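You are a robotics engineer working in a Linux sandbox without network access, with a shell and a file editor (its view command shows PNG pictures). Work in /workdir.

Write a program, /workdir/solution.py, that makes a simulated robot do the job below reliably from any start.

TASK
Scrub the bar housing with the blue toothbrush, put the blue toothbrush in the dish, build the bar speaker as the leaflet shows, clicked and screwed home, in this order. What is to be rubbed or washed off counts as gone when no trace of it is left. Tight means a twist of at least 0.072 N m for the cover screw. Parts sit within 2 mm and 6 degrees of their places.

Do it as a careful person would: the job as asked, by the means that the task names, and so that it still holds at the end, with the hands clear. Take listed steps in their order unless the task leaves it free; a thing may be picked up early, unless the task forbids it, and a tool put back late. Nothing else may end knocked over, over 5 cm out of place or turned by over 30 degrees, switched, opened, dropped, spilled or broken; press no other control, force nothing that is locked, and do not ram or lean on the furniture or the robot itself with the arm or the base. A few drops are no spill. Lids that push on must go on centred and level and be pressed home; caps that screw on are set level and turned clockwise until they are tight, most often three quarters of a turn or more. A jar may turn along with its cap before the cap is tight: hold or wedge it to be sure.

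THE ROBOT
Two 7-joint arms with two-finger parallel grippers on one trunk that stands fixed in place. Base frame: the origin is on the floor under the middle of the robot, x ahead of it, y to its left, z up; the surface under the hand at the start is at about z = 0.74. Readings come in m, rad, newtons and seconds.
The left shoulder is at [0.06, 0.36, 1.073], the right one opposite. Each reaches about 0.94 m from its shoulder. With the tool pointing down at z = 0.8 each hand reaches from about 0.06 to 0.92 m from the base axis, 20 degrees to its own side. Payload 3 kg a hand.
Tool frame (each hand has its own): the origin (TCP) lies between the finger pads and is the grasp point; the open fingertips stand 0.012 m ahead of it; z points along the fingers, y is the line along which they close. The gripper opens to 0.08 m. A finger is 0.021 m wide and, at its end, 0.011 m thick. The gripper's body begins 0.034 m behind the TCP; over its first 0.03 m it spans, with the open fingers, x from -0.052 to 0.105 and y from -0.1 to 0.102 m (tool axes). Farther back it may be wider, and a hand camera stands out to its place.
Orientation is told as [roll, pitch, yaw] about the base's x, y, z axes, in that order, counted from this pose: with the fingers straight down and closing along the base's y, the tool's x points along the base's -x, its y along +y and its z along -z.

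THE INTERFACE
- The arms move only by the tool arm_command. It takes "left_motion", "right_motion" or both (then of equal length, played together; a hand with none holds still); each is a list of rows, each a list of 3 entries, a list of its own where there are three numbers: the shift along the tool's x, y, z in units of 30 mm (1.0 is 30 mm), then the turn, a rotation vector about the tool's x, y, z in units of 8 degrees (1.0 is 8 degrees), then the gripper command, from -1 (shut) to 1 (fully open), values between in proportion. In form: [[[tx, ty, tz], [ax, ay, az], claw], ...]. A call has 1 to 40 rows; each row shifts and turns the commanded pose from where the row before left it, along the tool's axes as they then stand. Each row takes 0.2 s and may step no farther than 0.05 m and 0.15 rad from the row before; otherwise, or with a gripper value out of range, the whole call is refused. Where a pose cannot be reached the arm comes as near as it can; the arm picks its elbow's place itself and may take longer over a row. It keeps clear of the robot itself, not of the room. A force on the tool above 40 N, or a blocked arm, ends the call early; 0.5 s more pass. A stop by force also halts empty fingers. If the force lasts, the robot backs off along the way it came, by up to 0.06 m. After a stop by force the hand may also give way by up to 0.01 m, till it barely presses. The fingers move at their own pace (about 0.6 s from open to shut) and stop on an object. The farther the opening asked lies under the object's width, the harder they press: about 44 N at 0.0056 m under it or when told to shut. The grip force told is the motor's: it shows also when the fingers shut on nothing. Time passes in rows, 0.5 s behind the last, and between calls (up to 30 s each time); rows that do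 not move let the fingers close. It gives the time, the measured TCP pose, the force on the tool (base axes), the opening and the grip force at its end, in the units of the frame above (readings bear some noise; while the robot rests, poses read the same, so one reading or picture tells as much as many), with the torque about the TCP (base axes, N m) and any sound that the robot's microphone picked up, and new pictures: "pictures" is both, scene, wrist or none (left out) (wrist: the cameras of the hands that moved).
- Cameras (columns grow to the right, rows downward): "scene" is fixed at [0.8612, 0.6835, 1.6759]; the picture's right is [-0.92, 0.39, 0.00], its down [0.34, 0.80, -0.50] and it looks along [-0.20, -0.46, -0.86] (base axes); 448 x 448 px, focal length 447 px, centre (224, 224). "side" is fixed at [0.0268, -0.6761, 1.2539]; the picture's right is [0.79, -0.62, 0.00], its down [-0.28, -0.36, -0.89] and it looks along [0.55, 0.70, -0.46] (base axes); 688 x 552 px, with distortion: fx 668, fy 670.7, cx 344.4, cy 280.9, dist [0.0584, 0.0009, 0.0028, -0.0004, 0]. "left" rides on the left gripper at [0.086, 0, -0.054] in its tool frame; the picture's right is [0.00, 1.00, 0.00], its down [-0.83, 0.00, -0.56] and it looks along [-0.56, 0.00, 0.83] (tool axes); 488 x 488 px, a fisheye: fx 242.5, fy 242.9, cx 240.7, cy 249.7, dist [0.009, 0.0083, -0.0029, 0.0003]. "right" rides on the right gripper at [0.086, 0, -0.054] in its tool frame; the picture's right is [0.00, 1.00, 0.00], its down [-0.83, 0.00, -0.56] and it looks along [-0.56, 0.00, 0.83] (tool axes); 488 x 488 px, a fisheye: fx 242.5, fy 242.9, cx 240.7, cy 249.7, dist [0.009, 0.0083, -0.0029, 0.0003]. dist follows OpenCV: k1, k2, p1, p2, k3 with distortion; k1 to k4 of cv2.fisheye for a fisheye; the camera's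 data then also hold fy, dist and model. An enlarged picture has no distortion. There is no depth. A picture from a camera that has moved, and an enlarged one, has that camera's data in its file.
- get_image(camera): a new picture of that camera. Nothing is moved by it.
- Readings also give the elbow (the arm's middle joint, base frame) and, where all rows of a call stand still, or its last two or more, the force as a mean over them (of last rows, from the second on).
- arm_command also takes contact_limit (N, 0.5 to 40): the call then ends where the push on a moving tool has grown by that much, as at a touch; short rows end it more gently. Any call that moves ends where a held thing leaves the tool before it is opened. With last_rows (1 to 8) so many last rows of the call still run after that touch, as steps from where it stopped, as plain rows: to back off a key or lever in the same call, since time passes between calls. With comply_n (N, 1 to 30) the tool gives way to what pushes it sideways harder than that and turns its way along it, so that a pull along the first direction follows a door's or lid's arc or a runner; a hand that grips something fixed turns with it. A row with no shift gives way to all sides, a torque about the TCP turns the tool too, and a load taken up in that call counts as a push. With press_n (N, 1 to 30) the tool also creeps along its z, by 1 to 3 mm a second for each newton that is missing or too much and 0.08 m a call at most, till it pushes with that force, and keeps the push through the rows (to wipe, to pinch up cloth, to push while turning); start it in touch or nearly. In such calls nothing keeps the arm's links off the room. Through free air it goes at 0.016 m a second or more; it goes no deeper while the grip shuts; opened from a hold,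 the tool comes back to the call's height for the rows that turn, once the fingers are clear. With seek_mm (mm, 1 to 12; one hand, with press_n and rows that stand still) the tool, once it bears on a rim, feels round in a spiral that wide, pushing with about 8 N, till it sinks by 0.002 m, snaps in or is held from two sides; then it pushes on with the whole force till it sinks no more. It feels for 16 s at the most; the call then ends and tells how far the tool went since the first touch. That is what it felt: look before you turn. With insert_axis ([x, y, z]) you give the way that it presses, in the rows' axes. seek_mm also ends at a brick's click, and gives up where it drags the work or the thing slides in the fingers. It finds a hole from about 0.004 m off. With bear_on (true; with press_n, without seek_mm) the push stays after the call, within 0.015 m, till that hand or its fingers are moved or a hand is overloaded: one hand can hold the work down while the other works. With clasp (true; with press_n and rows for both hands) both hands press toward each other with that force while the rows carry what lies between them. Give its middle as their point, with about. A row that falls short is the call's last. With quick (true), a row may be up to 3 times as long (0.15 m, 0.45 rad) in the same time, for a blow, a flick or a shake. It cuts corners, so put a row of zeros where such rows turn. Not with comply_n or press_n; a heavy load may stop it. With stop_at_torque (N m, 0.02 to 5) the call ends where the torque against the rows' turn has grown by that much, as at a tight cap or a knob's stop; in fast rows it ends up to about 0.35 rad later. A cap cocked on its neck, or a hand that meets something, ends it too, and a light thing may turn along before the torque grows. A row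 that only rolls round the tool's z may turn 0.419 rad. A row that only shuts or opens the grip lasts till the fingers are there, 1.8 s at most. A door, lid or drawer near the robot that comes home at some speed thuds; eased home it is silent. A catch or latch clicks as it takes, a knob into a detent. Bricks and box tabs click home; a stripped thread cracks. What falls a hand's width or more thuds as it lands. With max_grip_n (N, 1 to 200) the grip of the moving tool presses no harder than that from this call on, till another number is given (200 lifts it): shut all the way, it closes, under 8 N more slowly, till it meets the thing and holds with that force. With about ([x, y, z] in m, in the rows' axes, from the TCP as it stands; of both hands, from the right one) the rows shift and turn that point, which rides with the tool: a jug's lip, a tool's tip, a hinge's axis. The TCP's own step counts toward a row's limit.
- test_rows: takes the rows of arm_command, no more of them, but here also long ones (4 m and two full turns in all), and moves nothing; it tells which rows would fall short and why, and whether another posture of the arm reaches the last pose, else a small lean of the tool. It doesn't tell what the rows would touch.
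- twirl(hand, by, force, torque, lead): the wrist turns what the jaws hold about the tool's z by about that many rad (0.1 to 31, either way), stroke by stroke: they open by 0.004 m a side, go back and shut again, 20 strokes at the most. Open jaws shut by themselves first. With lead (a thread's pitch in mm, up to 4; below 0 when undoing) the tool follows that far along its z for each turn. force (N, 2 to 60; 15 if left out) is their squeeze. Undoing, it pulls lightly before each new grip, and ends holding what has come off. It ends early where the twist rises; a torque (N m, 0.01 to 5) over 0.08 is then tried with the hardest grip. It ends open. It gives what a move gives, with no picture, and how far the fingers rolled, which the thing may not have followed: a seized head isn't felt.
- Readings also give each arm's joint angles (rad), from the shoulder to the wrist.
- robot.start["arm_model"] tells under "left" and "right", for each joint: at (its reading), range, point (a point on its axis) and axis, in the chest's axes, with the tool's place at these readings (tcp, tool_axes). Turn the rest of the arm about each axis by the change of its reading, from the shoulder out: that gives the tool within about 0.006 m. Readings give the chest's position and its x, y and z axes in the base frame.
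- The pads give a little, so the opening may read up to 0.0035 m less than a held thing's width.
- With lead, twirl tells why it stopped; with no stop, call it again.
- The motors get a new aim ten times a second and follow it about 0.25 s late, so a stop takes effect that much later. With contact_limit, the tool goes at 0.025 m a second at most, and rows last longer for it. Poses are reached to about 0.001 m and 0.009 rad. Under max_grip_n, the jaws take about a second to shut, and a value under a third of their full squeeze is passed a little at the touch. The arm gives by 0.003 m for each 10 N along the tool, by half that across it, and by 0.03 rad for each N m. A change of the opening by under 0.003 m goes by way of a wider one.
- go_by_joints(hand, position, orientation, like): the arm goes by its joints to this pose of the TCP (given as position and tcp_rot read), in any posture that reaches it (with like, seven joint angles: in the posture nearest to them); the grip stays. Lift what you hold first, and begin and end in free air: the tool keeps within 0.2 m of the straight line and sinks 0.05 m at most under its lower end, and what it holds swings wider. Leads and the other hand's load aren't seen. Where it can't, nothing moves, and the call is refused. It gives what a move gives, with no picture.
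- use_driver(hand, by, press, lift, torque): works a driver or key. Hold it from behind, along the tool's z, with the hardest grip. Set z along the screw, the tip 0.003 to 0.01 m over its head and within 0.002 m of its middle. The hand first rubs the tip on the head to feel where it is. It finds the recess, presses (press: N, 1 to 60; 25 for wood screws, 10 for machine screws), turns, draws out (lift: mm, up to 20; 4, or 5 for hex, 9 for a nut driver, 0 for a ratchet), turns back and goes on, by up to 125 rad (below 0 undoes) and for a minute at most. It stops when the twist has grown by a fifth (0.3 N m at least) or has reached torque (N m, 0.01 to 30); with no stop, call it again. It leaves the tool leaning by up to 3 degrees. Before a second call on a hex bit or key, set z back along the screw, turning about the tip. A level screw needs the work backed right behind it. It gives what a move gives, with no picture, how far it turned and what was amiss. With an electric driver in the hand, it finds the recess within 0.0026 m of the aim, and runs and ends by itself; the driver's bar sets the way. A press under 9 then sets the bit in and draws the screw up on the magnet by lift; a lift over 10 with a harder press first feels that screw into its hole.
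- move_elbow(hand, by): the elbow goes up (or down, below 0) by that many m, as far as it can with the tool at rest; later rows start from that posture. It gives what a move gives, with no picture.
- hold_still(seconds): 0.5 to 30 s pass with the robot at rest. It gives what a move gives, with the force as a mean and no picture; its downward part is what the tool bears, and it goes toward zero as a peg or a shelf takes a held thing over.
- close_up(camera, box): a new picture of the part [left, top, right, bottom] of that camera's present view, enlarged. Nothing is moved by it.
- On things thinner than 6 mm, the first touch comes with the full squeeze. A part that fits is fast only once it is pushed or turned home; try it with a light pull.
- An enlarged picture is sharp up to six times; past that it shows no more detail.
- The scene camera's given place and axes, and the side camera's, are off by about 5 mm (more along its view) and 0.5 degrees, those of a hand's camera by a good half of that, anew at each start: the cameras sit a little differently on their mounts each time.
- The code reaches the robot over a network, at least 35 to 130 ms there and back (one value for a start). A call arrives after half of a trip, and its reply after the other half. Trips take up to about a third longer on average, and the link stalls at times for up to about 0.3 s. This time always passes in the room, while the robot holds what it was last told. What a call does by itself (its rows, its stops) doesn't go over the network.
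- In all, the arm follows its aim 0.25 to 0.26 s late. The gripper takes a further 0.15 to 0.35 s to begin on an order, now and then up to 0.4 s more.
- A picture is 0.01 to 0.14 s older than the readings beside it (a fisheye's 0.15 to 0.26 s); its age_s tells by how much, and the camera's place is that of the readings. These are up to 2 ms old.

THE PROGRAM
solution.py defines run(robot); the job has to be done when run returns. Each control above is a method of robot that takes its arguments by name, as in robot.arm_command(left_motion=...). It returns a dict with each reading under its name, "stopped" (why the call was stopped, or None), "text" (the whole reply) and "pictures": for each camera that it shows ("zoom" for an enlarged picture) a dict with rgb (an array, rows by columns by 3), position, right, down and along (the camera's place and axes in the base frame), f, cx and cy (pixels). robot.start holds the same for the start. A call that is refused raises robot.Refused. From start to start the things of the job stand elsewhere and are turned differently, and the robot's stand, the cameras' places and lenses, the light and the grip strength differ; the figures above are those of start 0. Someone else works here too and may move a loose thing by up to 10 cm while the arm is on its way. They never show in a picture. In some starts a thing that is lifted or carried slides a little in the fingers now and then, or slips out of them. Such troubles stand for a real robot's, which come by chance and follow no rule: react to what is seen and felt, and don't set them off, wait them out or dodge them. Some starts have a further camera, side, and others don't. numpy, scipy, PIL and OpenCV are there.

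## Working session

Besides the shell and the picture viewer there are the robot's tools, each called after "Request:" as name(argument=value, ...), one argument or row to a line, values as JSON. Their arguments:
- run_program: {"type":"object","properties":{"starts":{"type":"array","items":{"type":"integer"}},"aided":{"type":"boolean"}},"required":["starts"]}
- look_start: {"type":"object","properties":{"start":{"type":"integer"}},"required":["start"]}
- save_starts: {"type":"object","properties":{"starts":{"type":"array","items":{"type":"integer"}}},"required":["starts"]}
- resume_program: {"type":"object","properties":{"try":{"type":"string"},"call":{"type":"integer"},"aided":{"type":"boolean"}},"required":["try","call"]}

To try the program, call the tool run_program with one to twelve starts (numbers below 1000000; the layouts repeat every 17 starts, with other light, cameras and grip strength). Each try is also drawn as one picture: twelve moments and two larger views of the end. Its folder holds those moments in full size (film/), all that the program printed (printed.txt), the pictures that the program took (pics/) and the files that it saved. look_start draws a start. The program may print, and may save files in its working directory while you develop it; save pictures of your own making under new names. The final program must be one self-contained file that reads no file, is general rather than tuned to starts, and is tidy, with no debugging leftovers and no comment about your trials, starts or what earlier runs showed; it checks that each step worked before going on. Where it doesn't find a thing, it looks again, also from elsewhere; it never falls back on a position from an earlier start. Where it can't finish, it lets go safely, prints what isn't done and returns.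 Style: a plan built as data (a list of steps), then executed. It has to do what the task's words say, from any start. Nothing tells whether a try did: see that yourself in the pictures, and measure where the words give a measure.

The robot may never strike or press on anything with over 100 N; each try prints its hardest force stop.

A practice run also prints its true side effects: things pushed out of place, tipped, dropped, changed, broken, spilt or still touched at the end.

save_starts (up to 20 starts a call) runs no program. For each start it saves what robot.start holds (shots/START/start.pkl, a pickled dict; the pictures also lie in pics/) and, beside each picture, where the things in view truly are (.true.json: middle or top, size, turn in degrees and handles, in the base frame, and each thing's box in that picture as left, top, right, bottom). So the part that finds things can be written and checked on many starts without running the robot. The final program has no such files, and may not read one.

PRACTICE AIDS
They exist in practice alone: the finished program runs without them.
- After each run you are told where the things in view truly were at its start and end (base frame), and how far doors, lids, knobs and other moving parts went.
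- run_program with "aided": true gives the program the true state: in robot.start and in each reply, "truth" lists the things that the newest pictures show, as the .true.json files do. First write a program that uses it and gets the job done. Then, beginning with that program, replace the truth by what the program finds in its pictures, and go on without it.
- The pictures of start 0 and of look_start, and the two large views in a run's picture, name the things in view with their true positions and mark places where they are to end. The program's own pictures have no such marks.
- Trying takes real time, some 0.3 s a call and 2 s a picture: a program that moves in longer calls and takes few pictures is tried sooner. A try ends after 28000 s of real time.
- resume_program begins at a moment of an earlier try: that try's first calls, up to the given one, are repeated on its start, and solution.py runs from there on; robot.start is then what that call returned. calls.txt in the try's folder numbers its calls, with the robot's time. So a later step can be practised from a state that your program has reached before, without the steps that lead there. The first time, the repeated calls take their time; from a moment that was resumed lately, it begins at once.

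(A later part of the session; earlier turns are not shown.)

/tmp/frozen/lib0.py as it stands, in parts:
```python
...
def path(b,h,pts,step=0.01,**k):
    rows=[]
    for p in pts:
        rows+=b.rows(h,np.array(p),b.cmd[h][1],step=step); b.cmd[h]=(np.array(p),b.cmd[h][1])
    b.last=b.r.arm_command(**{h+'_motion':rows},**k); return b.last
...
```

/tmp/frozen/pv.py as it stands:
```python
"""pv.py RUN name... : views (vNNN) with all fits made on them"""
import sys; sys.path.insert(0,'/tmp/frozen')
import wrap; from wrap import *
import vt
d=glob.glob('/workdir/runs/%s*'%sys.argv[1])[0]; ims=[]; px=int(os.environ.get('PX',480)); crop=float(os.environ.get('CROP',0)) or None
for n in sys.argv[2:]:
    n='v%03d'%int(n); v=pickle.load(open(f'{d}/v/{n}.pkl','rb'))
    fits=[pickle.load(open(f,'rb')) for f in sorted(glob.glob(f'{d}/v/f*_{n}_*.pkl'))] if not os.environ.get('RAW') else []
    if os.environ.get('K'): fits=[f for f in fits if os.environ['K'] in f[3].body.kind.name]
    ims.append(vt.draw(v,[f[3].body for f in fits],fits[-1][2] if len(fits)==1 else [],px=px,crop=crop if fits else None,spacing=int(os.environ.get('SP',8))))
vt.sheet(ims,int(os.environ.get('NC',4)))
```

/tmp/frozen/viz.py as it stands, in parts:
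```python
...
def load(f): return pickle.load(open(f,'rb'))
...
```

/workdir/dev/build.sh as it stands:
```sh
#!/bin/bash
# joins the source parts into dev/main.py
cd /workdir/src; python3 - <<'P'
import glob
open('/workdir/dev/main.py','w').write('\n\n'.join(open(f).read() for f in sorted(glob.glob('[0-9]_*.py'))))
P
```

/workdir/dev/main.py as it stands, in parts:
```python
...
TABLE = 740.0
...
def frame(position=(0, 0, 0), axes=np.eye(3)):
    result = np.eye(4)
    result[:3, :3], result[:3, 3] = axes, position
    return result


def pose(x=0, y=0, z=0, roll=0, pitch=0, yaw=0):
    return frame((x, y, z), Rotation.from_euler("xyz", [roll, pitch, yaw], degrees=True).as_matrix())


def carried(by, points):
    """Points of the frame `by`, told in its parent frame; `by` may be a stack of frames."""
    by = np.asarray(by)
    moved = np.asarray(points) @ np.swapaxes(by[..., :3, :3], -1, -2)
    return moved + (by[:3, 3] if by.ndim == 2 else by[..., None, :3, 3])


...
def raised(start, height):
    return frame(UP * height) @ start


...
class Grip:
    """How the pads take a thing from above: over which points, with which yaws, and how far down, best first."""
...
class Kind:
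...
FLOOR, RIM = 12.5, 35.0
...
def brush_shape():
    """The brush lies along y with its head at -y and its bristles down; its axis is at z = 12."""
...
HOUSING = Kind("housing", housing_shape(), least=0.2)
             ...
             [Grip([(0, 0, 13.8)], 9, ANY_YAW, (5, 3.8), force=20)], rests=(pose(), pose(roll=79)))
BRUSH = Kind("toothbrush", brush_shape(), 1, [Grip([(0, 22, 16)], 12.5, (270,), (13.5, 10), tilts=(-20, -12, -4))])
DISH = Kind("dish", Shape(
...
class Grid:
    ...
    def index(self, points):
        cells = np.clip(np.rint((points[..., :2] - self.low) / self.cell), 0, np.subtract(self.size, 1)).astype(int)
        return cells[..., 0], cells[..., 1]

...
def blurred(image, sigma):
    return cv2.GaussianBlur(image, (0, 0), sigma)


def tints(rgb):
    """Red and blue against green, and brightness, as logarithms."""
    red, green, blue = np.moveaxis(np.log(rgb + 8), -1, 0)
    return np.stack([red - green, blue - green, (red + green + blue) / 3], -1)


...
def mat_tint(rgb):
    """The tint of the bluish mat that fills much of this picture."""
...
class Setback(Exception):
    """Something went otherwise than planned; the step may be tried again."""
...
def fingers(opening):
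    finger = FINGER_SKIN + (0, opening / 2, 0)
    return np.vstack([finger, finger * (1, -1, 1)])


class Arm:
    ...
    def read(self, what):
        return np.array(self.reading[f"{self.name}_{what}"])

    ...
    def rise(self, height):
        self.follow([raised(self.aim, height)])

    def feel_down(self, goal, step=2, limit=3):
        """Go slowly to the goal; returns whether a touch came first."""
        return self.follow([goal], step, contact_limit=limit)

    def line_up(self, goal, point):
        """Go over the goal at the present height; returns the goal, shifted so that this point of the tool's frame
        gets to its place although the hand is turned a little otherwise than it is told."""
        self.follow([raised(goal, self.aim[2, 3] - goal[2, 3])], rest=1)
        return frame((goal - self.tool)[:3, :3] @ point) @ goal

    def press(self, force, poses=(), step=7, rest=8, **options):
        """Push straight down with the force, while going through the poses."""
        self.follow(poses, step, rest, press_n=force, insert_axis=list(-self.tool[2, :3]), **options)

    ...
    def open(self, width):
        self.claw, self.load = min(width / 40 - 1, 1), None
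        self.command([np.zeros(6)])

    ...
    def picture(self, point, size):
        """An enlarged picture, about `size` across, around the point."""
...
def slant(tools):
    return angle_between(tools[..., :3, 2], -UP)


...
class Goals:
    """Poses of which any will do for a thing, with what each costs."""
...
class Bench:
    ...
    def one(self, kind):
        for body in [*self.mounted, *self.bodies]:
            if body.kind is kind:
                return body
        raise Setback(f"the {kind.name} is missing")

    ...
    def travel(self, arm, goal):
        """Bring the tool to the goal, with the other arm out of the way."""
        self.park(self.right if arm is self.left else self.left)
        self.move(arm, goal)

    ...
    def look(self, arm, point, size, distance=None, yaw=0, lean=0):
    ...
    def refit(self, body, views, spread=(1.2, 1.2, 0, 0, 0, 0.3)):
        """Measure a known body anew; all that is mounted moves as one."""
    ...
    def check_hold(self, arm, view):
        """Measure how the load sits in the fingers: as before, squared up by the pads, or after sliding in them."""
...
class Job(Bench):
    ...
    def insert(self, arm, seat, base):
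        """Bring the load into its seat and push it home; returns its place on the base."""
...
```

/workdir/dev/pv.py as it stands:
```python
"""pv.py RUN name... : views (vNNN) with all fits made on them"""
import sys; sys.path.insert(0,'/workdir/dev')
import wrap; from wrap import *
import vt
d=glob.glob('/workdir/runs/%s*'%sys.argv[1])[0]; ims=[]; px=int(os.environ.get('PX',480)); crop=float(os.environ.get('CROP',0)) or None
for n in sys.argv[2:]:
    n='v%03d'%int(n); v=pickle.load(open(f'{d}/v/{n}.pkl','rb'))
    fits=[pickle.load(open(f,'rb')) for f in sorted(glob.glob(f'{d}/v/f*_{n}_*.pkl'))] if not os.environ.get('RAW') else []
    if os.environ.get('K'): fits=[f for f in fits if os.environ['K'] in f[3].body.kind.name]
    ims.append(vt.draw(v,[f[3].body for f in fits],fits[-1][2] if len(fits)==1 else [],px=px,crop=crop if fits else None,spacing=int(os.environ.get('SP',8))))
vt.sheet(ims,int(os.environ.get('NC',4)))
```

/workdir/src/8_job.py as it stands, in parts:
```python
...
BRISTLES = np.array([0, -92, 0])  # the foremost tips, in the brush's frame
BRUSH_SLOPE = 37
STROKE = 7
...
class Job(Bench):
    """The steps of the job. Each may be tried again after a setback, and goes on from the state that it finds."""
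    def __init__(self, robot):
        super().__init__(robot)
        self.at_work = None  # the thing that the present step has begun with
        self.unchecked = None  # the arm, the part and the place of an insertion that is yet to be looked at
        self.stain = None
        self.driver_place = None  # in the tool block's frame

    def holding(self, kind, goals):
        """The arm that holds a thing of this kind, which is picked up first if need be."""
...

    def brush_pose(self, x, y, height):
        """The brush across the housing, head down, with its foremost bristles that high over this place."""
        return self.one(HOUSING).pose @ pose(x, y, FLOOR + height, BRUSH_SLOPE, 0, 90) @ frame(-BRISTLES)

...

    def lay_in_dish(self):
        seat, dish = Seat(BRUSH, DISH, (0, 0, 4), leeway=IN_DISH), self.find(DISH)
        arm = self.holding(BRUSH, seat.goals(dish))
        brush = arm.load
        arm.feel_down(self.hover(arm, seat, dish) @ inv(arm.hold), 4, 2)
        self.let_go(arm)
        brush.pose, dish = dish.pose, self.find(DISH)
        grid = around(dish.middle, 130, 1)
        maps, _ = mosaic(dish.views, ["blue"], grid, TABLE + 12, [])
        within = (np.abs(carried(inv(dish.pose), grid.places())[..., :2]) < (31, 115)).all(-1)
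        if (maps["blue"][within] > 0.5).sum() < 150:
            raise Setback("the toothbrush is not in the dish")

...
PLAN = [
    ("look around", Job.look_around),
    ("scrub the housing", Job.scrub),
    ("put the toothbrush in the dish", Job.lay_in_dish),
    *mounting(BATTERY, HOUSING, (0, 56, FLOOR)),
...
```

```bash
cd /workdir; cat > /tmp/c2.py <<'E'
import sys; sys.path.insert(0,'/workdir/dev')
from wrap import *
np.set_printoptions(precision=2,suppress=True,linewidth=200)
def new(rgb):
    tint = tints(blurred(rgb.astype(np.float32), 1.5))[::3, ::3].reshape(-1, 3)
    tint = tint[tint[:, 2] > np.quantile(tint[:, 2], 0.3)]
    bluish = tint[:, 1] - tint[:, 0]
    middle = np.median(tint[bluish > np.quantile(bluish, 0.75)], 0)
    for _ in range(5):
        near=norm(tint[:, :2] - middle[:2], axis=1) < 0.05
        middle = np.median(tint[near], 0)
    return middle,near.mean()
for s in sorted(map(int,os.listdir('shots'))):
    st=pickle.load(open('shots/%d/start.pkl'%s,'rb')); o=[]
    for h in('left','right'):
        rgb=st['pictures'][h]['rgb']; m,sh=new(rgb); palm=np.median(tints(rgb[440:480,200:290].astype(np.float32)).reshape(-1,3),0)
        try: old=mat_tint(rgb)
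        except Exception: old=m*np.nan
        o+=[m,'%.2f'%sh,'palm',m-palm,'DIFF' if not norm(old-m)<.06 else '    ']
    print('%3d'%s,*o)
E
python3 /tmp/c2.py 2>&1 | grep -v Warn; cat > /tmp/c3.py <<'E'
import sys; sys.path.insert(0,'/workdir/dev')
from wrap import *
np.set_printoptions(precision=2,suppress=True,linewidth=200)
for d in sorted(glob.glob('runs/04[5-9]*')+glob.glob('runs/05*')):
    fs=sorted(glob.glob(d+'/v/v*.pkl'))
    if len(fs)<12: continue
    r={0:[],1:[]}; eyes={}
    for f in fs[:12]+fs[40::9][:14]:
        v=pickle.load(open(f,'rb')); t=tints(v.rgb[::6,::6]).reshape(-1,3)-v.eye.mat; m=norm(t[:,:2],axis=1)<.05
        if m.mean()>.15: eyes.setdefault(round(float(v.eye.mat[2]),3),[]).append(np.median(t[m,2]))
    print(d[5:],*['| %.2f: %s'%(k,np.quantile(x,[0,.5,1])) for k,x in eyes.items()])
E
python3 /tmp/c3.py
```

```text
  0 [-0.11  0.06  4.9 ] 0.28 palm [-0.16  0.12  0.25]      [-0.15  0.09  4.64] 0.39 palm [-0.15  0.12 -0.01]     
  1 [-0.19  0.13  4.99] 0.37 palm [-0.16  0.1   0.  ]      [-0.23  0.2   4.81] 0.45 palm [-0.16  0.1  -0.09]     
  2 [-0.15  0.11  4.97] 0.27 palm [-0.16  0.12  0.43]      [-0.17  0.1   4.67] 0.28 palm [-0.18  0.13  0.03]     
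  3 [-0.21  0.13  5.16] 0.24 palm [-0.16  0.13  0.39]      [-0.18  0.11  4.92] 0.27 palm [-0.17  0.13  0.11]     
  4 [-0.2   0.15  5.09] 0.40 palm [-0.16  0.1   0.3 ]      [-0.24  0.18  4.68] 0.43 palm [-0.16  0.11 -0.05]     
  5 [-0.17  0.12  4.98] 0.37 palm [-0.16  0.11  0.11]      [-0.17  0.12  4.73] 0.48 palm [-0.16  0.11 -0.01]     
  6 [-0.17  0.09  5.1 ] 0.37 palm [-0.15  0.11  0.14]      [-0.17  0.08  4.95] 0.41 palm [-0.15  0.11 -0.07]     
  7 [-0.16  0.09  5.14] 0.28 palm [-0.15  0.12  0.27]      [-0.19  0.1   4.9 ] 0.43 palm [-0.15  0.11  0.03]     
  8 [-0.14  0.13  4.96] 0.39 palm [-0.16  0.11  0.13]      [-0.18  0.16  4.72] 0.43 palm [-0.16  0.11 -0.08]     
  9 [-0.18  0.11  4.96] 0.28 palm [-0.16  0.12  0.21]      [-0.17  0.1   4.73] 0.48 palm [-0.16  0.11 -0.12]     
 10 [-0.18  0.1   4.98] 0.37 palm [-0.16  0.11  0.33]      [-0.16  0.12  4.72] 0.43 palm [-0.16  0.11 -0.06]     
 11 [-0.1   0.1   5.01] 0.20 palm [-0.17  0.14  0.5 ]      [-0.14  0.1   4.8 ] 0.33 palm [-0.17  0.13  0.01]     
 12 [-0.18  0.14  5.18] 0.35 palm [-0.16  0.11  0.27]      [-0.21  0.17  4.79] 0.49 palm [-0.16  0.12 -0.  ]     
 13 [-0.19  0.16  5.17] 0.29 palm [-0.16  0.12  0.22]      [-0.18  0.14  4.96] 0.35 palm [-0.17  0.12  0.06]     
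 14 [-0.18  0.1   4.99] 0.38 palm [-0.16  0.11  0.13]      [-0.17  0.09  4.86] 0.32 palm [-0.18  0.13 -0.04]     
 15 [-0.12  0.06  5.07] 0.34 palm [-0.16  0.13  0.32]      [-0.17  0.09  5.03] 0.32 palm [-0.17  0.13  0.03]     
 16 [-0.19  0.11  5.29] 0.35 palm [-0.15  0.11  0.09]      [-0.11  0.07  4.73] 0.42 palm [-0.17  0.12 -0.1 ]     
 41 [-0.25  0.15  5.06] 0.34 palm [-0.16  0.12  0.14] DIFF [-0.16  0.13  4.78] 0.43 palm [-0.16  0.12 -0.03]     
100 [-0.24  0.16  5.05] 0.29 palm [-0.17  0.13  0.33] DIFF [-0.21  0.14  4.76] 0.32 palm [-0.18  0.14 -0.01]     
101 [-0.16  0.13  5.08] 0.32 palm [-0.16  0.11  0.13]      [-0.19  0.16  4.79] 0.46 palm [-0.16  0.12 -0.  ]     
102 [-0.25  0.19  5.13] 0.32 palm [-0.16  0.11  0.27] DIFF [-0.15  0.12  4.87] 0.41 palm [-0.16  0.12  0.  ]     
103 [-0.17  0.12  4.94] 0.35 palm [-0.16  0.1   0.03]      [-0.15  0.11  4.67] 0.48 palm [-0.15  0.11 -0.02]     
104 [-0.21  0.15  5.13] 0.18 palm [-0.16  0.13  0.44]      [-0.2   0.17  4.86] 0.29 palm [-0.17  0.14  0.1 ]     
105 [-0.16  0.1   4.82] 0.23 palm [-0.16  0.13  0.39]      [-0.19  0.12  4.65] 0.39 palm [-0.16  0.12 -0.03]     
106 [-0.19  0.14  5.11] 0.38 palm [-0.15  0.11  0.08]      [-0.23  0.14  4.84] 0.43 palm [-0.16  0.1  -0.03]     
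107 [-0.19  0.16  4.92] 0.31 palm [-0.17  0.12  0.2 ]      [-0.17  0.16  4.86] 0.39 palm [-0.16  0.12 -0.06]     
108 [-0.22  0.13  5.  ] 0.36 palm [-0.16  0.1   0.02]      [-0.18  0.12  4.58] 0.43 palm [-0.15  0.1  -0.12]     
109 [-0.16  0.15  5.06] 0.33 palm [-0.16  0.11  0.13]      [-0.19  0.1   4.76] 0.50 palm [-0.16  0.11 -0.15]     
110 [-0.2   0.14  4.94] 0.40 palm [-0.16  0.1   0.04]      [-0.18  0.14  4.71] 0.44 palm [-0.15  0.1  -0.06]     
111 [-0.17  0.11  5.  ] 0.41 palm [-0.16  0.12  0.29]      [-0.21  0.11  4.72] 0.43 palm [-0.16  0.12 -0.02]     
112 [-0.21  0.14  5.02] 0.39 palm [-0.16  0.1   0.04]      [-0.2   0.16  4.73] 0.45 palm [-0.16  0.11 -0.09]     
113 [-0.15  0.08  5.09] 0.20 palm [-0.17  0.13  0.35]      [-0.16  0.11  4.8 ] 0.31 palm [-0.17  0.13 -0.01]     
114 [-0.2   0.12  4.86] 0.38 palm [-0.16  0.1   0.07]      [-0.19  0.14  4.65] 0.39 palm [-0.17  0.13 -0.1 ]     
115 [-0.18  0.11  5.01] 0.28 palm [-0.16  0.12  0.15]      [-0.17  0.13  4.67] 0.34 palm [-0.17  0.13 -0.01]     
116 [-0.15  0.11  5.11] 0.31 palm [-0.17  0.13  0.35]      [-0.17  0.13  4.79] 0.29 palm [-0.18  0.14  0.08]     
117 [-0.15  0.09  5.02] 0.23 palm [-0.18  0.14  0.47]      [-0.12  0.08  4.74] 0.40 palm [-0.17  0.12 -0.  ]     
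118 [-0.13  0.09  5.18] 0.35 palm [-0.15  0.11  0.11]      [-0.15  0.1   4.95] 0.41 palm [-0.17  0.12 -0.01]     
045_start22 | 5.17: [-0.08 -0.    0.12] | 4.75: [0.06 0.15 0.34]
045_start25 | 5.05: [0.03 0.09 0.14] | 4.79: [-0.08  0.1   0.21]
045_start28 | 5.03: [-0.06 -0.    0.11] | 4.81: [-0.09  0.08  0.25]
047_start17 | 4.93: [-0.05 -0.02  0.07] | 4.69: [0.04 0.1  0.36]
047_start18 | 4.93: [-0.03  0.2   0.33] | 4.76: [-0.    0.15  0.3 ]
047_start21 | 4.91: [0.06 0.15 0.28] | 4.66: [0.05 0.2  0.25]
050_start17 | 4.93: [-0.21 -0.04  0.07] | 4.69: [-0.11  0.1   0.36]
050_start24 | 4.82: [-0.02  0.06  0.18] | 4.71: [-0.05  0.07  0.16]
050_start27 | 4.95: [-0.18 -0.08  0.17] | 4.72: [-0.31 -0.02  0.2 ]
051_start24 | 4.82: [0.02 0.06 0.16] | 4.71: [-0.01  0.05  0.16]
051_start41 | 4.84: [-0.77 -0.6  -0.45] | 4.78: [0.26 0.29 0.33]
051_start58 | 4.88: [-0.07  0.08  0.22] | 4.91: [-0.05  0.    0.16]
```

```bash
cd /workdir; python3 - <<'E'
import sys; sys.path.insert(0,'dev'); from ed import sub
sub('4','''    tint = tint[tint[:, 1] - tint[:, 0] > 0.12]
    middle = np.median(tint, 0)
''','''    tint = tint[tint[:, 2] > np.quantile(tint[:, 2], 0.3)]
    bluish = tint[:, 1] - tint[:, 0]
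    middle = np.median(tint[bluish > np.quantile(bluish, 0.75)], 0)
''')
E
sed -n 330,672p runs/050_start24/log.txt | grep "press\|SETB\|dirt" | cut -c1-140 | head -50; python3 dev/pv.py 050_start24 23 26 28 31 34 45
```

```text
 289  618 1086    . arm l 36 press=2 [458.5  23.5  92.8] [-4.5 81.2 -3.3] F [ 0.8  0.7 -0.2] o11.9 q15,65,17 
 291  621 1090 SETBACK the left arm did not get through: out of reach
 299  638 1116    . arm l 36 press=2 [420.4  13.3  92.5] [-4.9 81.2 -4.3] F [-1.7  0.5  2.1] o11.9 q18,59,15 
 308  655 1142    . arm l 36 press=2 [419.7  14.1  92.8] [-5.4 81.7 -4.6] F [-1.3 -0.4  1.4] o11.9 q18,59,15 
 317  673 1169    . arm l 36 press=2 [419.7  24.6  92.9] [-6.6 82.1 -5.8] F [ 0.3 -0.4  0.3] o11.9 q17,59,16 
 326  690 1197    . arm l 36 press=2 [419.7  23.7  92.1] [-6.2 81.8 -5.4] F [1.8 0.8 5.1] o11.9 q17,59,16 
 335  705 1219    . arm l 36 press=2 [435.2  13.2  92.4] [-7.7 82.4 -7.4] F [ 0.6 -0.7  0. ] o0.0 q17,63,16  stopped in row 17 (left hand): 
 336  706 1220 SETBACK the toothbrush slipped out of the fingers
 440  991 1579 SETBACK the toothbrush is not to be seen
 472 1060 1665 SETBACK the right hand finds no place to look from
 671 1574 2230 SETBACK the toothbrush is not to be seen
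```

View /tmp/a.png

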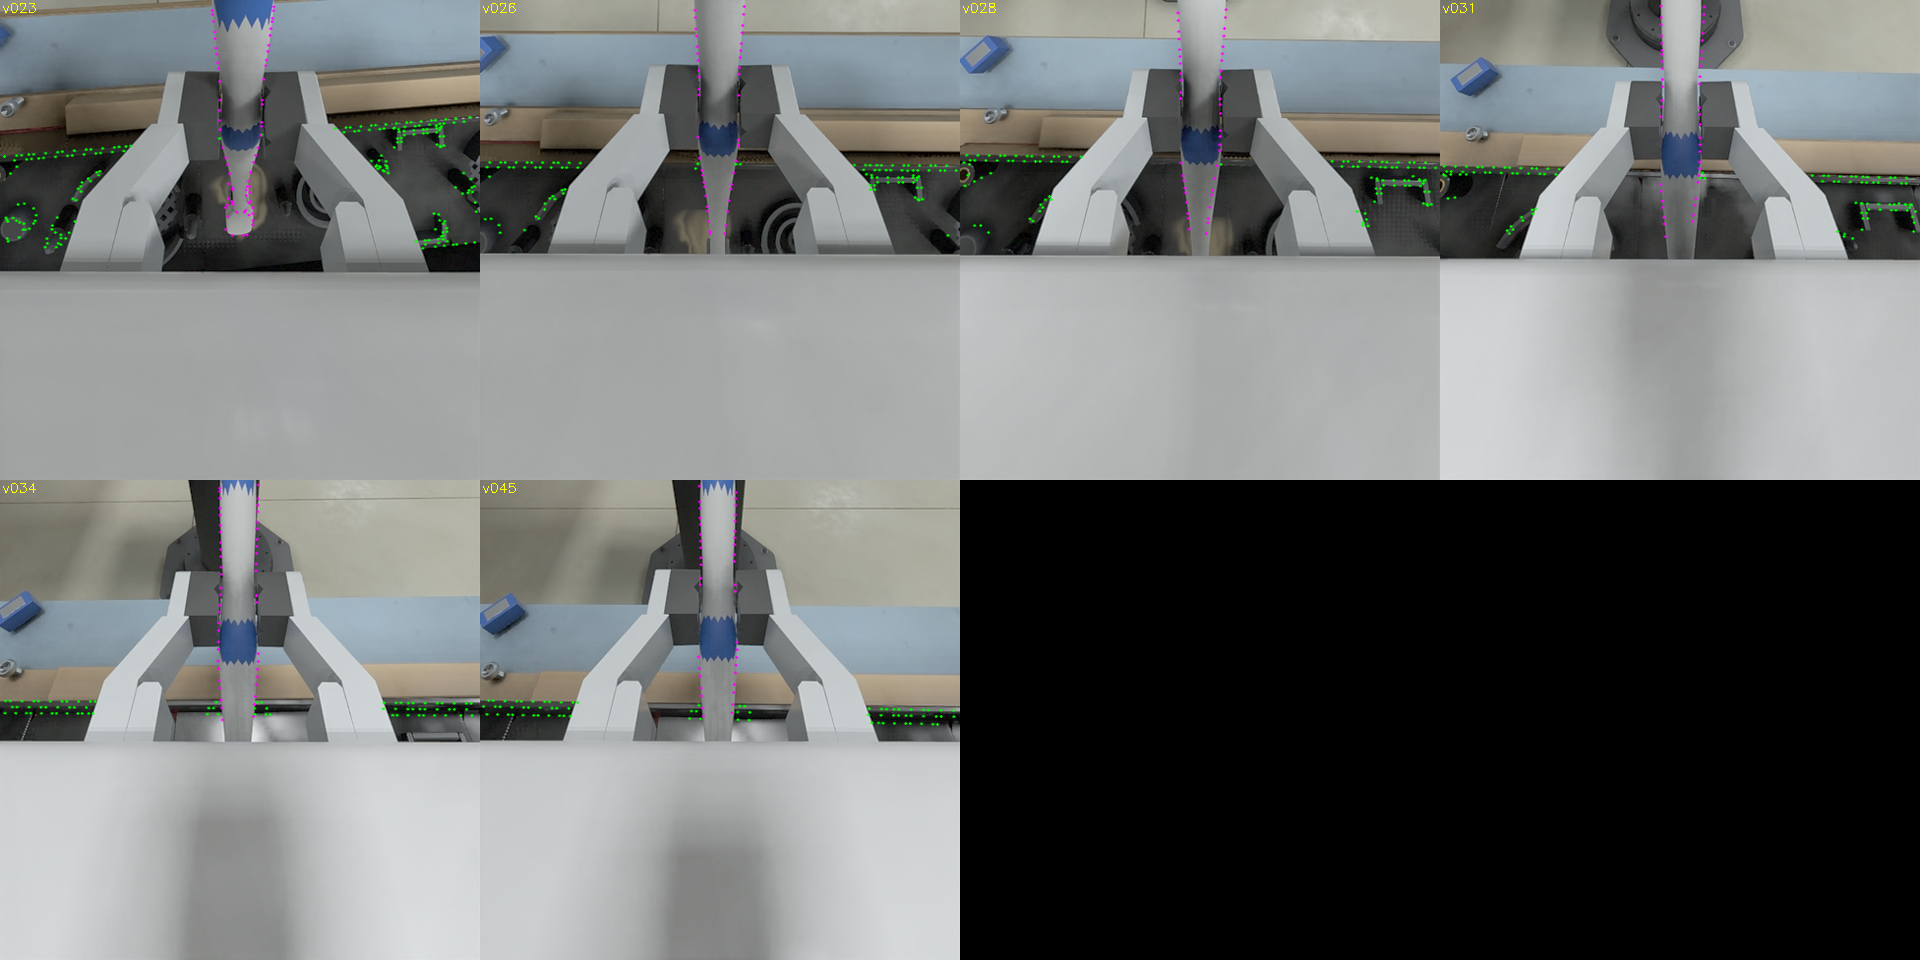

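```bash
cd /workdir; grep "stopped in row 17" runs/050_start24/log.txt | cut -c100-400; python3 - <<'E'
import sys; sys.path.insert(0,'dev'); from ed import sub
sub('2','''BRUSH = Kind("toothbrush", brush_shape(), 1, [Grip([(0, 22, 16)], 12.5, (270,), (13.5, 10), tilts=(-20, -12, -4))])''',
'''BRUSH = Kind("toothbrush", brush_shape(), 1, [Grip([(0, 22, 16)], 12.5, (270,), (13,), tilts=(-12,)),
                                              Grip([(0, 22, 16)], 12.5, (270,), (13, 10), tilts=(-4, 4))])''')
s=open('src/8_job.py').read()
a=s.index('    def brush_pose'); b=s.index('    def lay_in_dish')
s=s[:a]+'''    def brush_pose(self, x, y, slope=BRUSH_SLOPE):
        """The brush across the housing, head down, with its foremost bristles on this place of the floor."""
        return self.one(HOUSING).pose @ pose(x, y, FLOOR, slope, 0, 90) @ frame(-BRISTLES)

    def note_touch(self, arm):
        """The bristles are on the floor: tell from that how far the brush has turned in the fingers."""
        holds = [pose(z=8, pitch=pitch) @ pose(z=-8) @ arm.hold for pitch in np.arange(-15, 15, 0.25)]
        arm.hold = min(holds, key=lambda hold: abs(carried(arm.tool @ hold, BRISTLES)[2] - TABLE - FLOOR))

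    def rub(self, arm, x, y):
        """One bout of rubbing to and fro over this place of the floor. The brush gives way in the fingers, so it is
        held the flatter, as far as the housing's wall allows, the more it has turned."""
        flattest = np.clip(np.degrees(np.arctan2(RIM - FLOOR - 8, 45.4 + x - STROKE)), 25, BRUSH_SLOPE)
        goal = min((self.brush_pose(x, y, slope) for slope in np.linspace(flattest, BRUSH_SLOPE, 7)),
                   key=lambda goal: abs(slant(goal @ inv(arm.hold)) - 40))
        self.travel(arm, raised(goal, 30) @ inv(arm.hold))
        self.check_hold(arm, arm.picture(carried(arm.load.pose, (0, -20, 12)), 130))
        tool = arm.line_up(goal @ inv(arm.hold), carried(arm.hold, BRISTLES))
        if arm.feel_down(raised(tool, 10), 5):
            arm.rise(20)
            raise Setback("the bristles meet something above the floor")
        arm.feel_down(raised(tool, -4), limit=2)
        along = STROKE * self.one(HOUSING).pose[:3, 0]
        arm.press(2, [frame(along * way) @ arm.aim for way in (1, -1) * 9 + (0,)], STROKE + 0.1, rest=0)
        self.note_touch(arm)
        arm.rise(20)

    def look_for_dirt(self, y, contrast):
        point = carried(self.one(HOUSING).pose, (0, y, FLOOR))
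        views = [self.look(self.right, point, 150, 180, yaw, 25) for yaw in (60, -60)]
        self.refit(self.one(HOUSING), views)
        return self.dirt(views, contrast)

    def scrub(self):
        if self.stain is None:
            self.stain = self.dirt(self.one(HOUSING).views, 0.15)
        if not len(self.stain):
            self.stain = np.vstack([self.look_for_dirt(y, 0.1) for y in (-70, 70)])
        if not len(self.stain):
            raise Setback("no dirt is to be seen in the housing")
        y, dirt = np.median(self.stain[:, 1]), self.stain
        for _ in range(4):
            if self.rubbed:
                dirt = self.look_for_dirt(y, 0.06)
                dirt = dirt[norm(dirt[:, None] - self.stain, axis=2).min(1) < 2]
                if not len(dirt):
                    return
            arm = self.holding(BRUSH, Goals(self.brush_pose(0, y)[None], np.zeros(1)))
            bands = np.unique(np.clip(np.round(dirt[:, 0] / 20), -1, 1)) * 19
            for x, track in product(bands, np.quantile(dirt[:, 1], (0.28, 0.28, 0.72, 0.72))):
                self.rub(arm, x, np.clip(track, y - 11, y + 11))
                self.rubbed = True
        raise Setback("some dirt is left")

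'''+s[b:]
s=s.replace("        self.stain = None\n","        self.stain, self.rubbed = None, False\n")
open('src/8_job.py','w').write(s)
E
bash dev/build.sh; cat /tmp/b1.py
```

```text
17,63,16  stopped in row 17 (left hand): the held thing left the tool; the commanded pose is now the measured one
import sys; sys.path.insert(0,'/workdir/dev')
import wrap; from wrap import *
def show(g): return 'none' if g is None else '%s open %.0f cost %.1f'%(xyz(raised(g.before@DOWN,TABLE)).round(0),g.opening,g.cost)
for s in map(int,sys.argv[1:]):
    job,truth=pickle.load(open(f'/tmp/lay/{s}.pkl','rb')); st=pickle.load(open(f'/workdir/shots/{s}/start.pkl','rb'))
    for a in (job.left,job.right): a.reading=st
    H=job.one(HOUSING); b=job.one(BRUSH); b.pose=pose(*(H.pose[:2,3]+(245,159)),TABLE+9.5)
    d=job.one(DISH); d.pose=pose(*(H.pose[:2,3]+(260,-85)),TABLE)
    if os.environ.get('NOLIT'): job.litter=Relief([],BENCH)
    c=job.choose_grasp(b,Goals(job.brush_pose(0,-55,0)[None],np.zeros(1)),[])
    L=job.one(LEAFLET)
    print(s,H.pose[:2,3].round(0),'leaflet',(xyz(L.pose)-np.r_[H.pose[:2,3],0,0,0,0])[[0,1,5]].round(0),*([c[0].name,show(c[1])] if c else ['NONE']),end=' ')
    if c:
        g=Seat(BRUSH, DISH, (0, 0, 4), leeway=IN_DISH).goals(d); arm=c[0]
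        cost,goal=g.best(arm,c[1].after,np.array(0.),12.5,Site(job.without(b),g.poses[0,:3,3],job.litter))
        print('dish %.1f'%cost,xyz(raised(inv(d.pose)@goal,TABLE)).round(0),'open-space %.1f'%g.ease(arm,c[1].after,np.array(0.))[1].min(),end='')
    print()
```

```bash
cd /workdir; python3 - <<'E'
s=open('src/8_job.py').read()
a=s.index('    def scrub'); b=s.index('    def lay_in_dish')
s=s[:a]+'''    def scrub(self):
        if not len(self.stain):
            self.stain = self.dirt(self.one(HOUSING).views, 0.15)
        if not len(self.stain):
            self.stain = np.vstack([self.look_for_dirt(y, 0.1) for y in (-70, 70)])
        if not len(self.stain):
            raise Setback("no dirt is to be seen in the housing")
        y = np.median(self.stain[:, 1])
        self.bouts = self.bouts or bouts_for(self.stain)
        for _ in range(2):
            while self.bouts[0]:
                self.rub(self.holding(BRUSH, Goals(self.brush_pose(0, y)[None], np.zeros(1))), *self.bouts[0])
                del self.bouts[0]
        raise Setback("some dirt is left")

'''+s[b:]
a=s.index('    def scrub'); b=s.index('    def lay_in_dish')
s=s[:a]+'''    def plan_bouts(self, dirt):
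        """The places to rub: in each third of the floor's width that is dirty, twice on each of two tracks."""
        middle = np.median(self.stain[:, 1])
        tracks = np.clip(np.quantile(dirt[:, 1], (0.28, 0.28, 0.72, 0.72)), middle - 11, middle + 11)
        self.bouts = list(product(19 * np.unique(np.clip(np.round(dirt[:, 0] / 20), -1, 1)), tracks))

    def find_stain(self):
        self.stain = self.dirt(self.one(HOUSING).views, 0.15)
        if not len(self.stain):
            self.stain = np.vstack([self.look_for_dirt(y, 0.1) for y in (-70, 70)])
        if not len(self.stain):
            raise Setback("no dirt is to be seen in the housing")
        self.plan_bouts(self.stain)

    def scrub(self):
        y = np.median(self.stain[:, 1])
        while self.bouts:
            self.rub(self.holding(BRUSH, Goals(self.brush_pose(0, y)[None], np.zeros(1))), *self.bouts[0])
            del self.bouts[0]
        dirt = self.look_for_dirt(y, 0.06)
        dirt = dirt[norm(dirt[:, None] - self.stain, axis=2).min(1) < 2]
        if len(dirt):
            self.plan_bouts(dirt)
            raise Setback("some dirt is left")

'''+s[b:]
s=s.replace("        self.stain, self.rubbed = None, False\n","        self.stain = None  # the points of the housing's floor that were dirty at first\n        self.bouts = []  # the places that are yet to be rubbed\n")
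s=s.replace('''    ("look around", Job.look_around),
''','''    ("look around", Job.look_around),
    ("find the dirt", Job.find_stain),
''')
open('src/8_job.py','w').write(s)
E
bash dev/build.sh; sed -i 's/brush_pose(0,-55,0)/brush_pose(0,-55)/' /tmp/b1.py; export OMP_NUM_THREADS=1; ls /tmp/lay | head -30; (python3 /tmp/b1.py 0 1 2 3 4 5 6 7 8 & python3 /tmp/b1.py 9 10 11 12 13 14 15 16; wait) | sort -n
```

```text
0.pkl
1.pkl
10.pkl
11.pkl
12.pkl
13.pkl
14.pkl
15.pkl
16.pkl
2.pkl
3.pkl
4.pkl
5.pkl
6.pkl
7.pkl
8.pkl
9.pkl
a.txt
b.txt
log.txt
0 [515.  70.] leaflet [337.  -5.   7.] left [ -1.  23.  15.  10. -12. -90.] open 22 cost 24.5 dish 6.0 [-10.   0.  11.   0.   0.   0.] open-space 2.4
1 [415.  70.] leaflet [365.   8.  -0.] left [  0.  23.  15.   0. -12. -90.] open 22 cost 10.0 dish 2.1 [0. 0. 6. 0. 0. 0.] open-space 2.1
2 [565. -30.] leaflet [338. -30.   5.] left [ -0.  23.  15.   5. -12. -90.] open 22 cost 21.2 dish 28.5 [-15.  13.  41.   0. -19.   0.] open-space 11.8
3 [565. -30.] leaflet [340. -80.  -2.] left [  0.  23.  15.   0. -12. -90.] open 22 cost 10.1 dish 27.0 [-15.  11.  31.  -8. -19.  -0.] open-space 12.6
4 [415.  20.] leaflet [341. -38.   5.] left [ -0.  23.  15.   5. -12. -90.] open 22 cost 16.6 dish 5.5 [-10.   0.   6.   0.   0.   0.] open-space 2.2
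5 [515.  70.] leaflet [354.   4.   3.] left [  0.  23.  15.   0. -12. -90.] open 22 cost 11.9 dish 3.7 [-10.   0.   6.   0.   0.   0.] open-space 3.7
6 [415.  70.] leaflet [320. -74.   1.] left [  0.  23.  15.   0. -12. -90.] open 22 cost 10.0 dish 12.8 [ -8.   0.  17.   0. -12.   0.] open-space 2.1
7 [515.  70.] leaflet [324.  84.   0.] left [ -0.  23.  15.   5. -12. -90.] open 22 cost 19.8 dish 13.5 [  2.   0.  24.   0. -12.   0.] open-space 2.2
8 [415.  70.] leaflet [338.  17.  -2.] left [  0.  23.  15.   0. -12. -90.] open 22 cost 10.0 dish 9.5 [ -8.   0.  11.   0. -12.   0.] open-space 2.1
9 [515.  70.] leaflet [371.  29.  -3.] left [  0.  23.  15.   0. -12. -90.] open 22 cost 9.9 dish 3.7 [-10.   0.   6.   0.   0.   0.] open-space 3.7
10 [415.  70.] leaflet [346.   7.   4.] left [ -0.  23.  15.   5. -12. -90.] open 22 cost 15.6 dish 3.7 [-10.   0.   6.   0.   0.   0.] open-space 2.2
11 [615.  20.] leaflet [336.  85.  -1.] left [ -0.  27.  14.   5. -12. -90.] open 22 cost 17.4 dish 35.6 [-14.  13.  50.   0. -26.   0.] open-space 18.6
12 [465.  20.] leaflet [342.  15.   5.] left [ -0.  20.  16.   5. -12. -90.] open 22 cost 14.3 dish 3.4 [-10.   0.   6.   0.   0.   0.] open-space 2.2
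13 [565.  20.] leaflet [360.  20.  -5.] left [  0.  23.  15.   0. -12. -90.] open 22 cost 9.9 dish 18.5 [-17.  -2.  24.  -8. -12.  -0.] open-space 9.2
14 [565. -30.] leaflet [340.   9.   1.] left [  0.  23.  15.   0. -12. -90.] open 22 cost 14.1 dish 26.8 [-15.  11.  31.  -8. -19.  -0.] open-space 12.6
15 [565. -30.] leaflet [349. -37.  -4.] left [  0.  23.  15.   0. -12. -90.] open 22 cost 10.1 dish 26.8 [-15.  11.  31.  -8. -19.  -0.] open-space 12.6
16 [465.  70.] leaflet [329. -41.  -2.] left [  0.  23.  15.   0. -12. -90.] open 22 cost 12.0 dish 9.4 [ -8.   0.  11.   0. -12.   0.] open-space 2.1
```

```bash
cd /workdir; awk '/STEP 22 /,/STEP 26 /' runs/050_start27/log.txt | grep -v "hol r\|pic v\|fit cover" | cut -c1-330 | awk '!/\. arm/ || prev!~/\. arm/ {print} {prev=$0}' | cut -c11-300 | head -100
```

```text
2492 STEP 22 tighten a cover screw
2496    . arm r 31 [ 612.5 -211.3  288.8] [  0.   -6.  -60.2] F [-0.3 -0.6 -0.3] o11.4 q70,10,-55 
2498    . go_ r 0 [ 612.3 -211.5  288.7] [ -0.4  -5.9 -60.1] F [-0.7 -0.7  0. ] o11.4 q26,6,-9 
2502    . arm r 13 [ 605.8 -229.3  290.5] [ 0.  -6.5 29.9] F [-0.1  0.5 -0.1] o11.4 q20,2,-7 
2505   fit tool block [ 619.6 -265.2    0.     0.     0.1   -0.1] d [ 0.1 -0.1  0.  -0.   0.  -0. ] e0.53 c0.98 o1.00 n1675  v143 v144
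2506   fit electric driver [ 619.8 -222.6    6.    -1.    -0.1 -165.7] d [   0.1    0.6   -0.    -0.4    1.5 -165.6] e0.80 c0.81 o1.00 n1425  v143 v144
2507   grasp electric driver right [ -0.  -0. 191.   0.  -0. -90.] open 51 cost 2.7
2508    . arm r 1 [ 605.8 -229.2  290.4] [ 0.  -6.5 29.9] F [-0.9 -0.1 -0.3] o51.3 q20,2,-7 
2515   fit electric driver [ 620.1 -221.6    6.5   -1.2    0.2 -165.7] d [ 0.3  1.1  0.5  0.3 -0.2  0.1] e0.77 c0.73 o0.88 n2588  v143 v144 v145
2516    . arm r 1 [ 620.2 -224.5  227.3] [ -0.3  -1.1 104.1] F [0.7 0.7 0.3] o51.3 q16,12,-2 
2528   fit electric driver [ 375.  -110.6   54.2   -0.6    0.  -135.1] d [-1.9 -0.  -0.   0.1  0.6  0.3] e0.73 c0.83 o1.00 n1071  v146
2529   fit screw [ 376.  -111.4   33.4    0.1    0.6  -45.2] d [ 0.9 -0.6 -0.   0.4  0.4 -0. ] e0.66 c0.84 o1.00 n334  v146
2530    . arm r 2 [ 377.3 -112.4  244.4] [ -0.7   0.5 134.5] F [-0.6  0.3 -3. ] o42.0 q28,-19,10 
2694    . use r 0 [ 371.5 -113.2  226.6] [ -1.1   0.5 134.9] F [ 0.   0.1 -4. ] o41.8 q29,-18,10  stopped: the force on the tool passed its limit at 40 N (the readings are from after the stop); the commanded pose is now the measured one turned: 0.0
2695    . arm r 1 [ 370.  -114.2  241.7] [ -1.1   0.5 135. ] F [ 0.3 -0.1 -2.1] o41.8 q29,-20,10 
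2710   fit screw [ 375.1 -111.5   28.     0.1   -0.1   -0.2] d [-0.4 -0.4 -0.1 -0.  -0.1 -0. ] e0.75 c0.92 o1.00 n570  v147 v148
2710   sits True [-0.4 -0.4 -0.1 -0.  -0.1 -0. ] clicked False
2710   truth bar cover [ 0.  1. 45.] yaw 0 tilt 0
2710 STEP 23 tighten a cover screw
2716    . arm r 11 [377.9 254.4 266.7] [ -0.7   0.3 119.5] F [ 0.   0.5 -3.3] o41.8 q42,30,25 
2721   fit electric driver [ 374.1  258.1   55.6   -2.     0.6 -150.4] d [-2.5  6.3  0.2  1.8  0.7 -0.2] e0.73 c0.80 o1.00 n938  v149
2721   fit screw [376.4 250.6  33.4  -0.4  -0.4 119.8] d [ 0.3 -0.9 -0.   0.5 -0.  -0. ] e0.73 c0.71 o1.00 n348  v149
2723    . arm r 2 [376.8 249.6 246.2] [ -0.4   2.2 120. ] F [-0.2  0.3 -2.7] o41.8 q43,32,25 
2874    . use r 0 [377.  250.8 227. ] [ -0.7   2.5 119.9] F [-0.3 -0.4 -2.7] o41.8 q43,33,24  turned: 0.0 stopped: the bit has found no recess
2875    . arm r 1 [375.6 250.9 242.3] [ -0.7   2.5 119.9] F [-1.  -0.1 -3.8] o41.8 q43,32,25 
2890   fit screw [376.2 251.4  31.9   0.9  -0.4  -0.3] d [-0.4  0.7  3.1  0.8 -0.3 -0. ] e0.73 c0.84 o0.80 n651  v150 v151
2896    . arm r 15 [429.7 247.9 249.5] [  0.1 -27.1 174.8] F [-0.2 -0.4 -3.6] o41.8 q29,51,40 
2910   fit screw [376.4 251.1  32.3   0.9   0.1  -0.3] d [ 0.  -0.1  3.6  0.8  0.2 -0. ] e0.78 c0.94 o0.80 n520  v152 v153
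2910   sits False [ 0.  -0.1  3.6  0.8  0.2 -0. ] clicked False
2910 SETBACK the screw is not home
2914    . arm r 3 [377.6 244.5 263.4] [  -0.9    2.8 -135.7] F [-0.8  0.2 -4. ] o41.8 q25,33,45 
2920   fit electric driver [376.3 254.5  55.3   0.7   1.  -45.7] d [ 0.2  0.1  0.   0.1 -0.1 -0.2] e0.64 c0.71 o1.00 n1126  v154
2920   fit screw [376.1 250.7  32.3   0.9   0.   -0.3] d [-0.2 -0.4  0.   0.1 -0.1  0. ] e0.50 c0.43 o1.00 n252  v154
2922    . arm r 2 [375.  248.9 246.4] [  -0.5    3.  -135.2] F [ 0.1 -0.5 -3.4] o41.8 q27,35,44 
3110    . use r 0 [378.7 250.9 227.2] [  -0.9    2.6 -135.2] F [-0.4  0.3 -4. ] o41.8 q27,37,44  turned: 0.0 stopped: the bit has found no recess
3112    . arm r 1 [378.8 250.9 242.4] [  -0.9    2.5 -135.2] F [-0.8  1.1 -3.9] o41.8 q27,36,44 
3129   fit screw [375.3 250.5  33.    0.4  -0.6  -0.1] d [ 0.2 -0.3  4.3  0.3 -0.6 -0. ] e0.77 c0.94 o0.80 n560  v155 v156
3136    . arm r 23 [343.8 207.2 247.2] [  0.1 -27.   54.7] F [ 0.  -0.5 -4.3] o41.8 q43,13,19 
3147   fit screw [374.8 250.1  33.   -0.1   0.4   0.1] d [ 0.3 -0.4  4.2 -0.2  0.5 -0. ] e0.77 c0.81 o0.80 n615  v157 v158
3147   sits False [ 0.3 -0.4  4.2 -0.2  0.5 -0. ] clicked False
3147 SETBACK the screw is not home
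3150    . arm r 4 [375.  252.2 265.7] [-0.3  2.6  0.4] F [ 0.9  0.2 -3.5] o41.8 q50,30,15 
3155   fit electric driver [361.2 248.1  55.8   4.1   0.2  90.4] d [-12.9  -0.4   0.4  -0.1   3.6  -0. ] e0.70 c0.70 o1.00 n1363  v159
3155   fit screw [374.9 250.3  33.   -0.2   0.4   0.1] d [ 0.1  0.2  0.  -0.1 -0.1 -0. ] e0.58 c0.82 o1.00 n140  v159
3157    . arm r 2 [376.7 248.4 246.1] [-0.1 -0.8  0.3] F [ 0.5 -0.5 -3.6] o41.8 q51,29,14 
3226    . use r 0 [372.2 249.9 227.4] [ 0.  -2.6  0.7] F [-0.9  1.1 -3.4] o41.7 q52,30,14  stopped: the force on the tool passed its limit at 40 N (the readings are from after the stop); the commanded pose is now the measured one turned: 0.0
3227    . arm r 1 [371.2 250.1 244.2] [ 0.  -2.6  0.7] F [-0.5  1.  -2.4] o41.7 q52,28,14 
3242   fit screw [374.5 250.7  28.5   0.1  -0.1   0.4] d [ 0.  -0.4 -0.2 -0.   0.  -0. ] e0.65 c0.88 o1.00 n570  v160 v161
3242   sits True [ 0.  -0.4 -0.2 -0.   0.  -0. ] clicked False
3242   truth bar cover [ 0.  0. 45.] yaw 0 tilt 0
3242 STEP 24 tighten a cover screw
3247    . arm r 11 [ 452.4 -109.8  264.6] [ -0.2  -1.2 165.5] F [ 0.3  0.2 -2.4] o41.7 q-7,-11,39 
3252   fit electric driver [ 450.6 -108.9   56.    -1.2    0.5 -104.1] d [-4.5  1.7  0.1  0.5  1.3  0.5] e0.71 c0.80 o1.00 n962  v162
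3252   fit screw [ 452.2 -111.7   33.3    0.8   -0.7  -14.6] d [-2.  -1.3  0.   0.6 -0.8 -0. ] e0.62 c0.92 o1.00 n362  v162
3253    . arm r 2 [ 453.8 -112.1  246.7] [ -0.1  -0.3 165. ] F [-0.2 -0.7 -3.6] o41.7 q-7,-9,39 
3437    . use r 0 [ 458.8 -111.8  227.5] [  0.2  -1.2 165. ] F [ 0.6  0.5 -3.5] o42.0 q-6,-5,38  turned: 0.0 stopped: the bit has found no recess
3439    . arm r 1 [ 457.5 -109.6  242.3] [  0.2  -1.2 165. ] F [-0.3 -0.4 -3.8] o42.0 q-5,-7,37 
3461   fit screw [ 452.1 -111.6   32.7   -0.3    0.3   -0. ] d [-0.2 -0.5  4.4 -0.4  0.4 -0. ] e0.79 c0.87 o0.80 n620  v163 v164
3471    . arm r 23 [ 398.7 -104.9  246.3] [ -0.3 -27.   -4.6] F [ 0.5  0.2 -3.8] o42.0 q-25,-56,77 
3485   fit screw [ 451.6 -111.6   28.3    0.1   -0.2   -0.1] d [-0.  -0.1 -0.   0.  -0.1 -0. ] e0.65 c0.87 o1.00 n465  v165 v166
3485   sits True [-0.  -0.1 -0.   0.  -0.1 -0. ] clicked False
3485   truth bar cover [ 0.  0. 45.] yaw 0 tilt 0
3485 STEP 25 tighten a cover screw
3494    . arm r 15 [452.1 246.2 262.8] [ 0.5 -0.4 14.5] F [ 0.3  0.2 -3.8] o42.0 q-83,-52,118 
3500   fit electric driver [449.6 251.1  57.2  -0.1  -0.4 104.6] d [-0.7  0.1  0.   0.1  0.2 -0.3] e0.69 c0.83 o1.00 n1088  v167
3500   fit screw [452.1 249.9  33.2  -0.4  -0.1 104.9] d [ 0.2 -0.2  0.   0.  -0.  -0. ] e0.63 c0.52 o1.00 n271  v167
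3502    . arm r 2 [449.9 249.7 247.7] [ 0.1 -0.9 15. ] F [ 0.2  0.4 -3.5] o42.0 q-82,-54,118 
3674    . use r 0 [444.1 248.9 227.9] [ 0.2 -2.2 15.1] F [-0.3  0.  -2.5] o42.0 q-80,-55,117  turned: 0.0 stopped: the bit has found no recess
3676    . arm r 1 [443.1 249.4 243.4] [ 0.2 -2.2 15.1] F [ 1.1  0.4 -3.1] o42.0 q-79,-54,116 
3692   fit screw [451.5 250.7  33.1   0.9   1.3   0.1] d [ 0.1 -0.2  4.2  0.8  1.3 -0. ] e0.79 c0.93 o0.80 n521  v168 v169
3697    . arm r 14 [446.7 199.7 249.5] [  0.3 -26.8  84.6] F [-0.6 -0.8 -3.2] o42.0 q-90,-24,142 
3708   fit screw [452.2 250.3  32.9  -0.8  -0.1  -0. ] d [ 0.1 -0.4  4.1 -0.9 -0.1 -0. ] e0.84 c0.77 o0.80 n656  v170 v171
3708   sits False [ 0.1 -0.4  4.1 -0.9 -0.1 -0. ] clicked False
3708 SETBACK the screw is not home
3712    . arm r 4 [452.8 252.2 266.4] [-0.7 -0.3 -0.2] F [-0.4  0.7 -2.2] o42.0 q-87,-50,125 
3717   fit electric driver [450.6 252.   56.2   0.4   0.7  89.7] d [-0.8  0.1  0.   0.   0.4 -0.1] e0.73 c0.80 o1.00 n1064  v172
3717   fit screw [452.3 250.1  32.9  -0.7  -0.1  -0. ] d [ 0.1 -0.2  0.   0.1  0.  -0. ] e0.66 c0.49 o1.00 n252  v172
3719    . arm r 2 [451.6 254.  245.4] [-0.9 -0.8 -0.2] F [ 0.3 -0.6 -3.2] o42.0 q-87,-51,125 
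3775    . use r 0 [447.9 253.4 227.2] [-1.2 -3.1  0.3] F [ 0.5  0.9 -3.3] o42.0 q-84,-52,123  stopped: the force on the tool passed its limit at 40 N (the readings are from after the stop); the commanded pose is now the measured one turned: 0.0
3777    . arm r 1 [448.2 254.  240.4] [-1.2 -3.1  0.3] F [ 0.1  0.5 -2.7] o42.0 q-84,-52,123 
3796   fit screw [452.  250.2  28.4   0.   -0.   -0. ] d [ 0.1 -0.2 -0.5 -0.1  0.  -0. ] e0.79 c0.79 o1.00 n585  v173 v174
3796   sits True [ 0.1 -0.2 -0.5 -0.1  0.  -0. ] clicked False
3796   truth bar cover [ 0.  1. 45.] yaw 0 tilt 0
3797 STEP 26 put the electric driver back
```

```bash
cd /workdir; CROP=0.8 python3 dev/pv.py 050_start27 146 149 154 159 162 167 172 163 164 165 166 148
```

```text
(no output)
```

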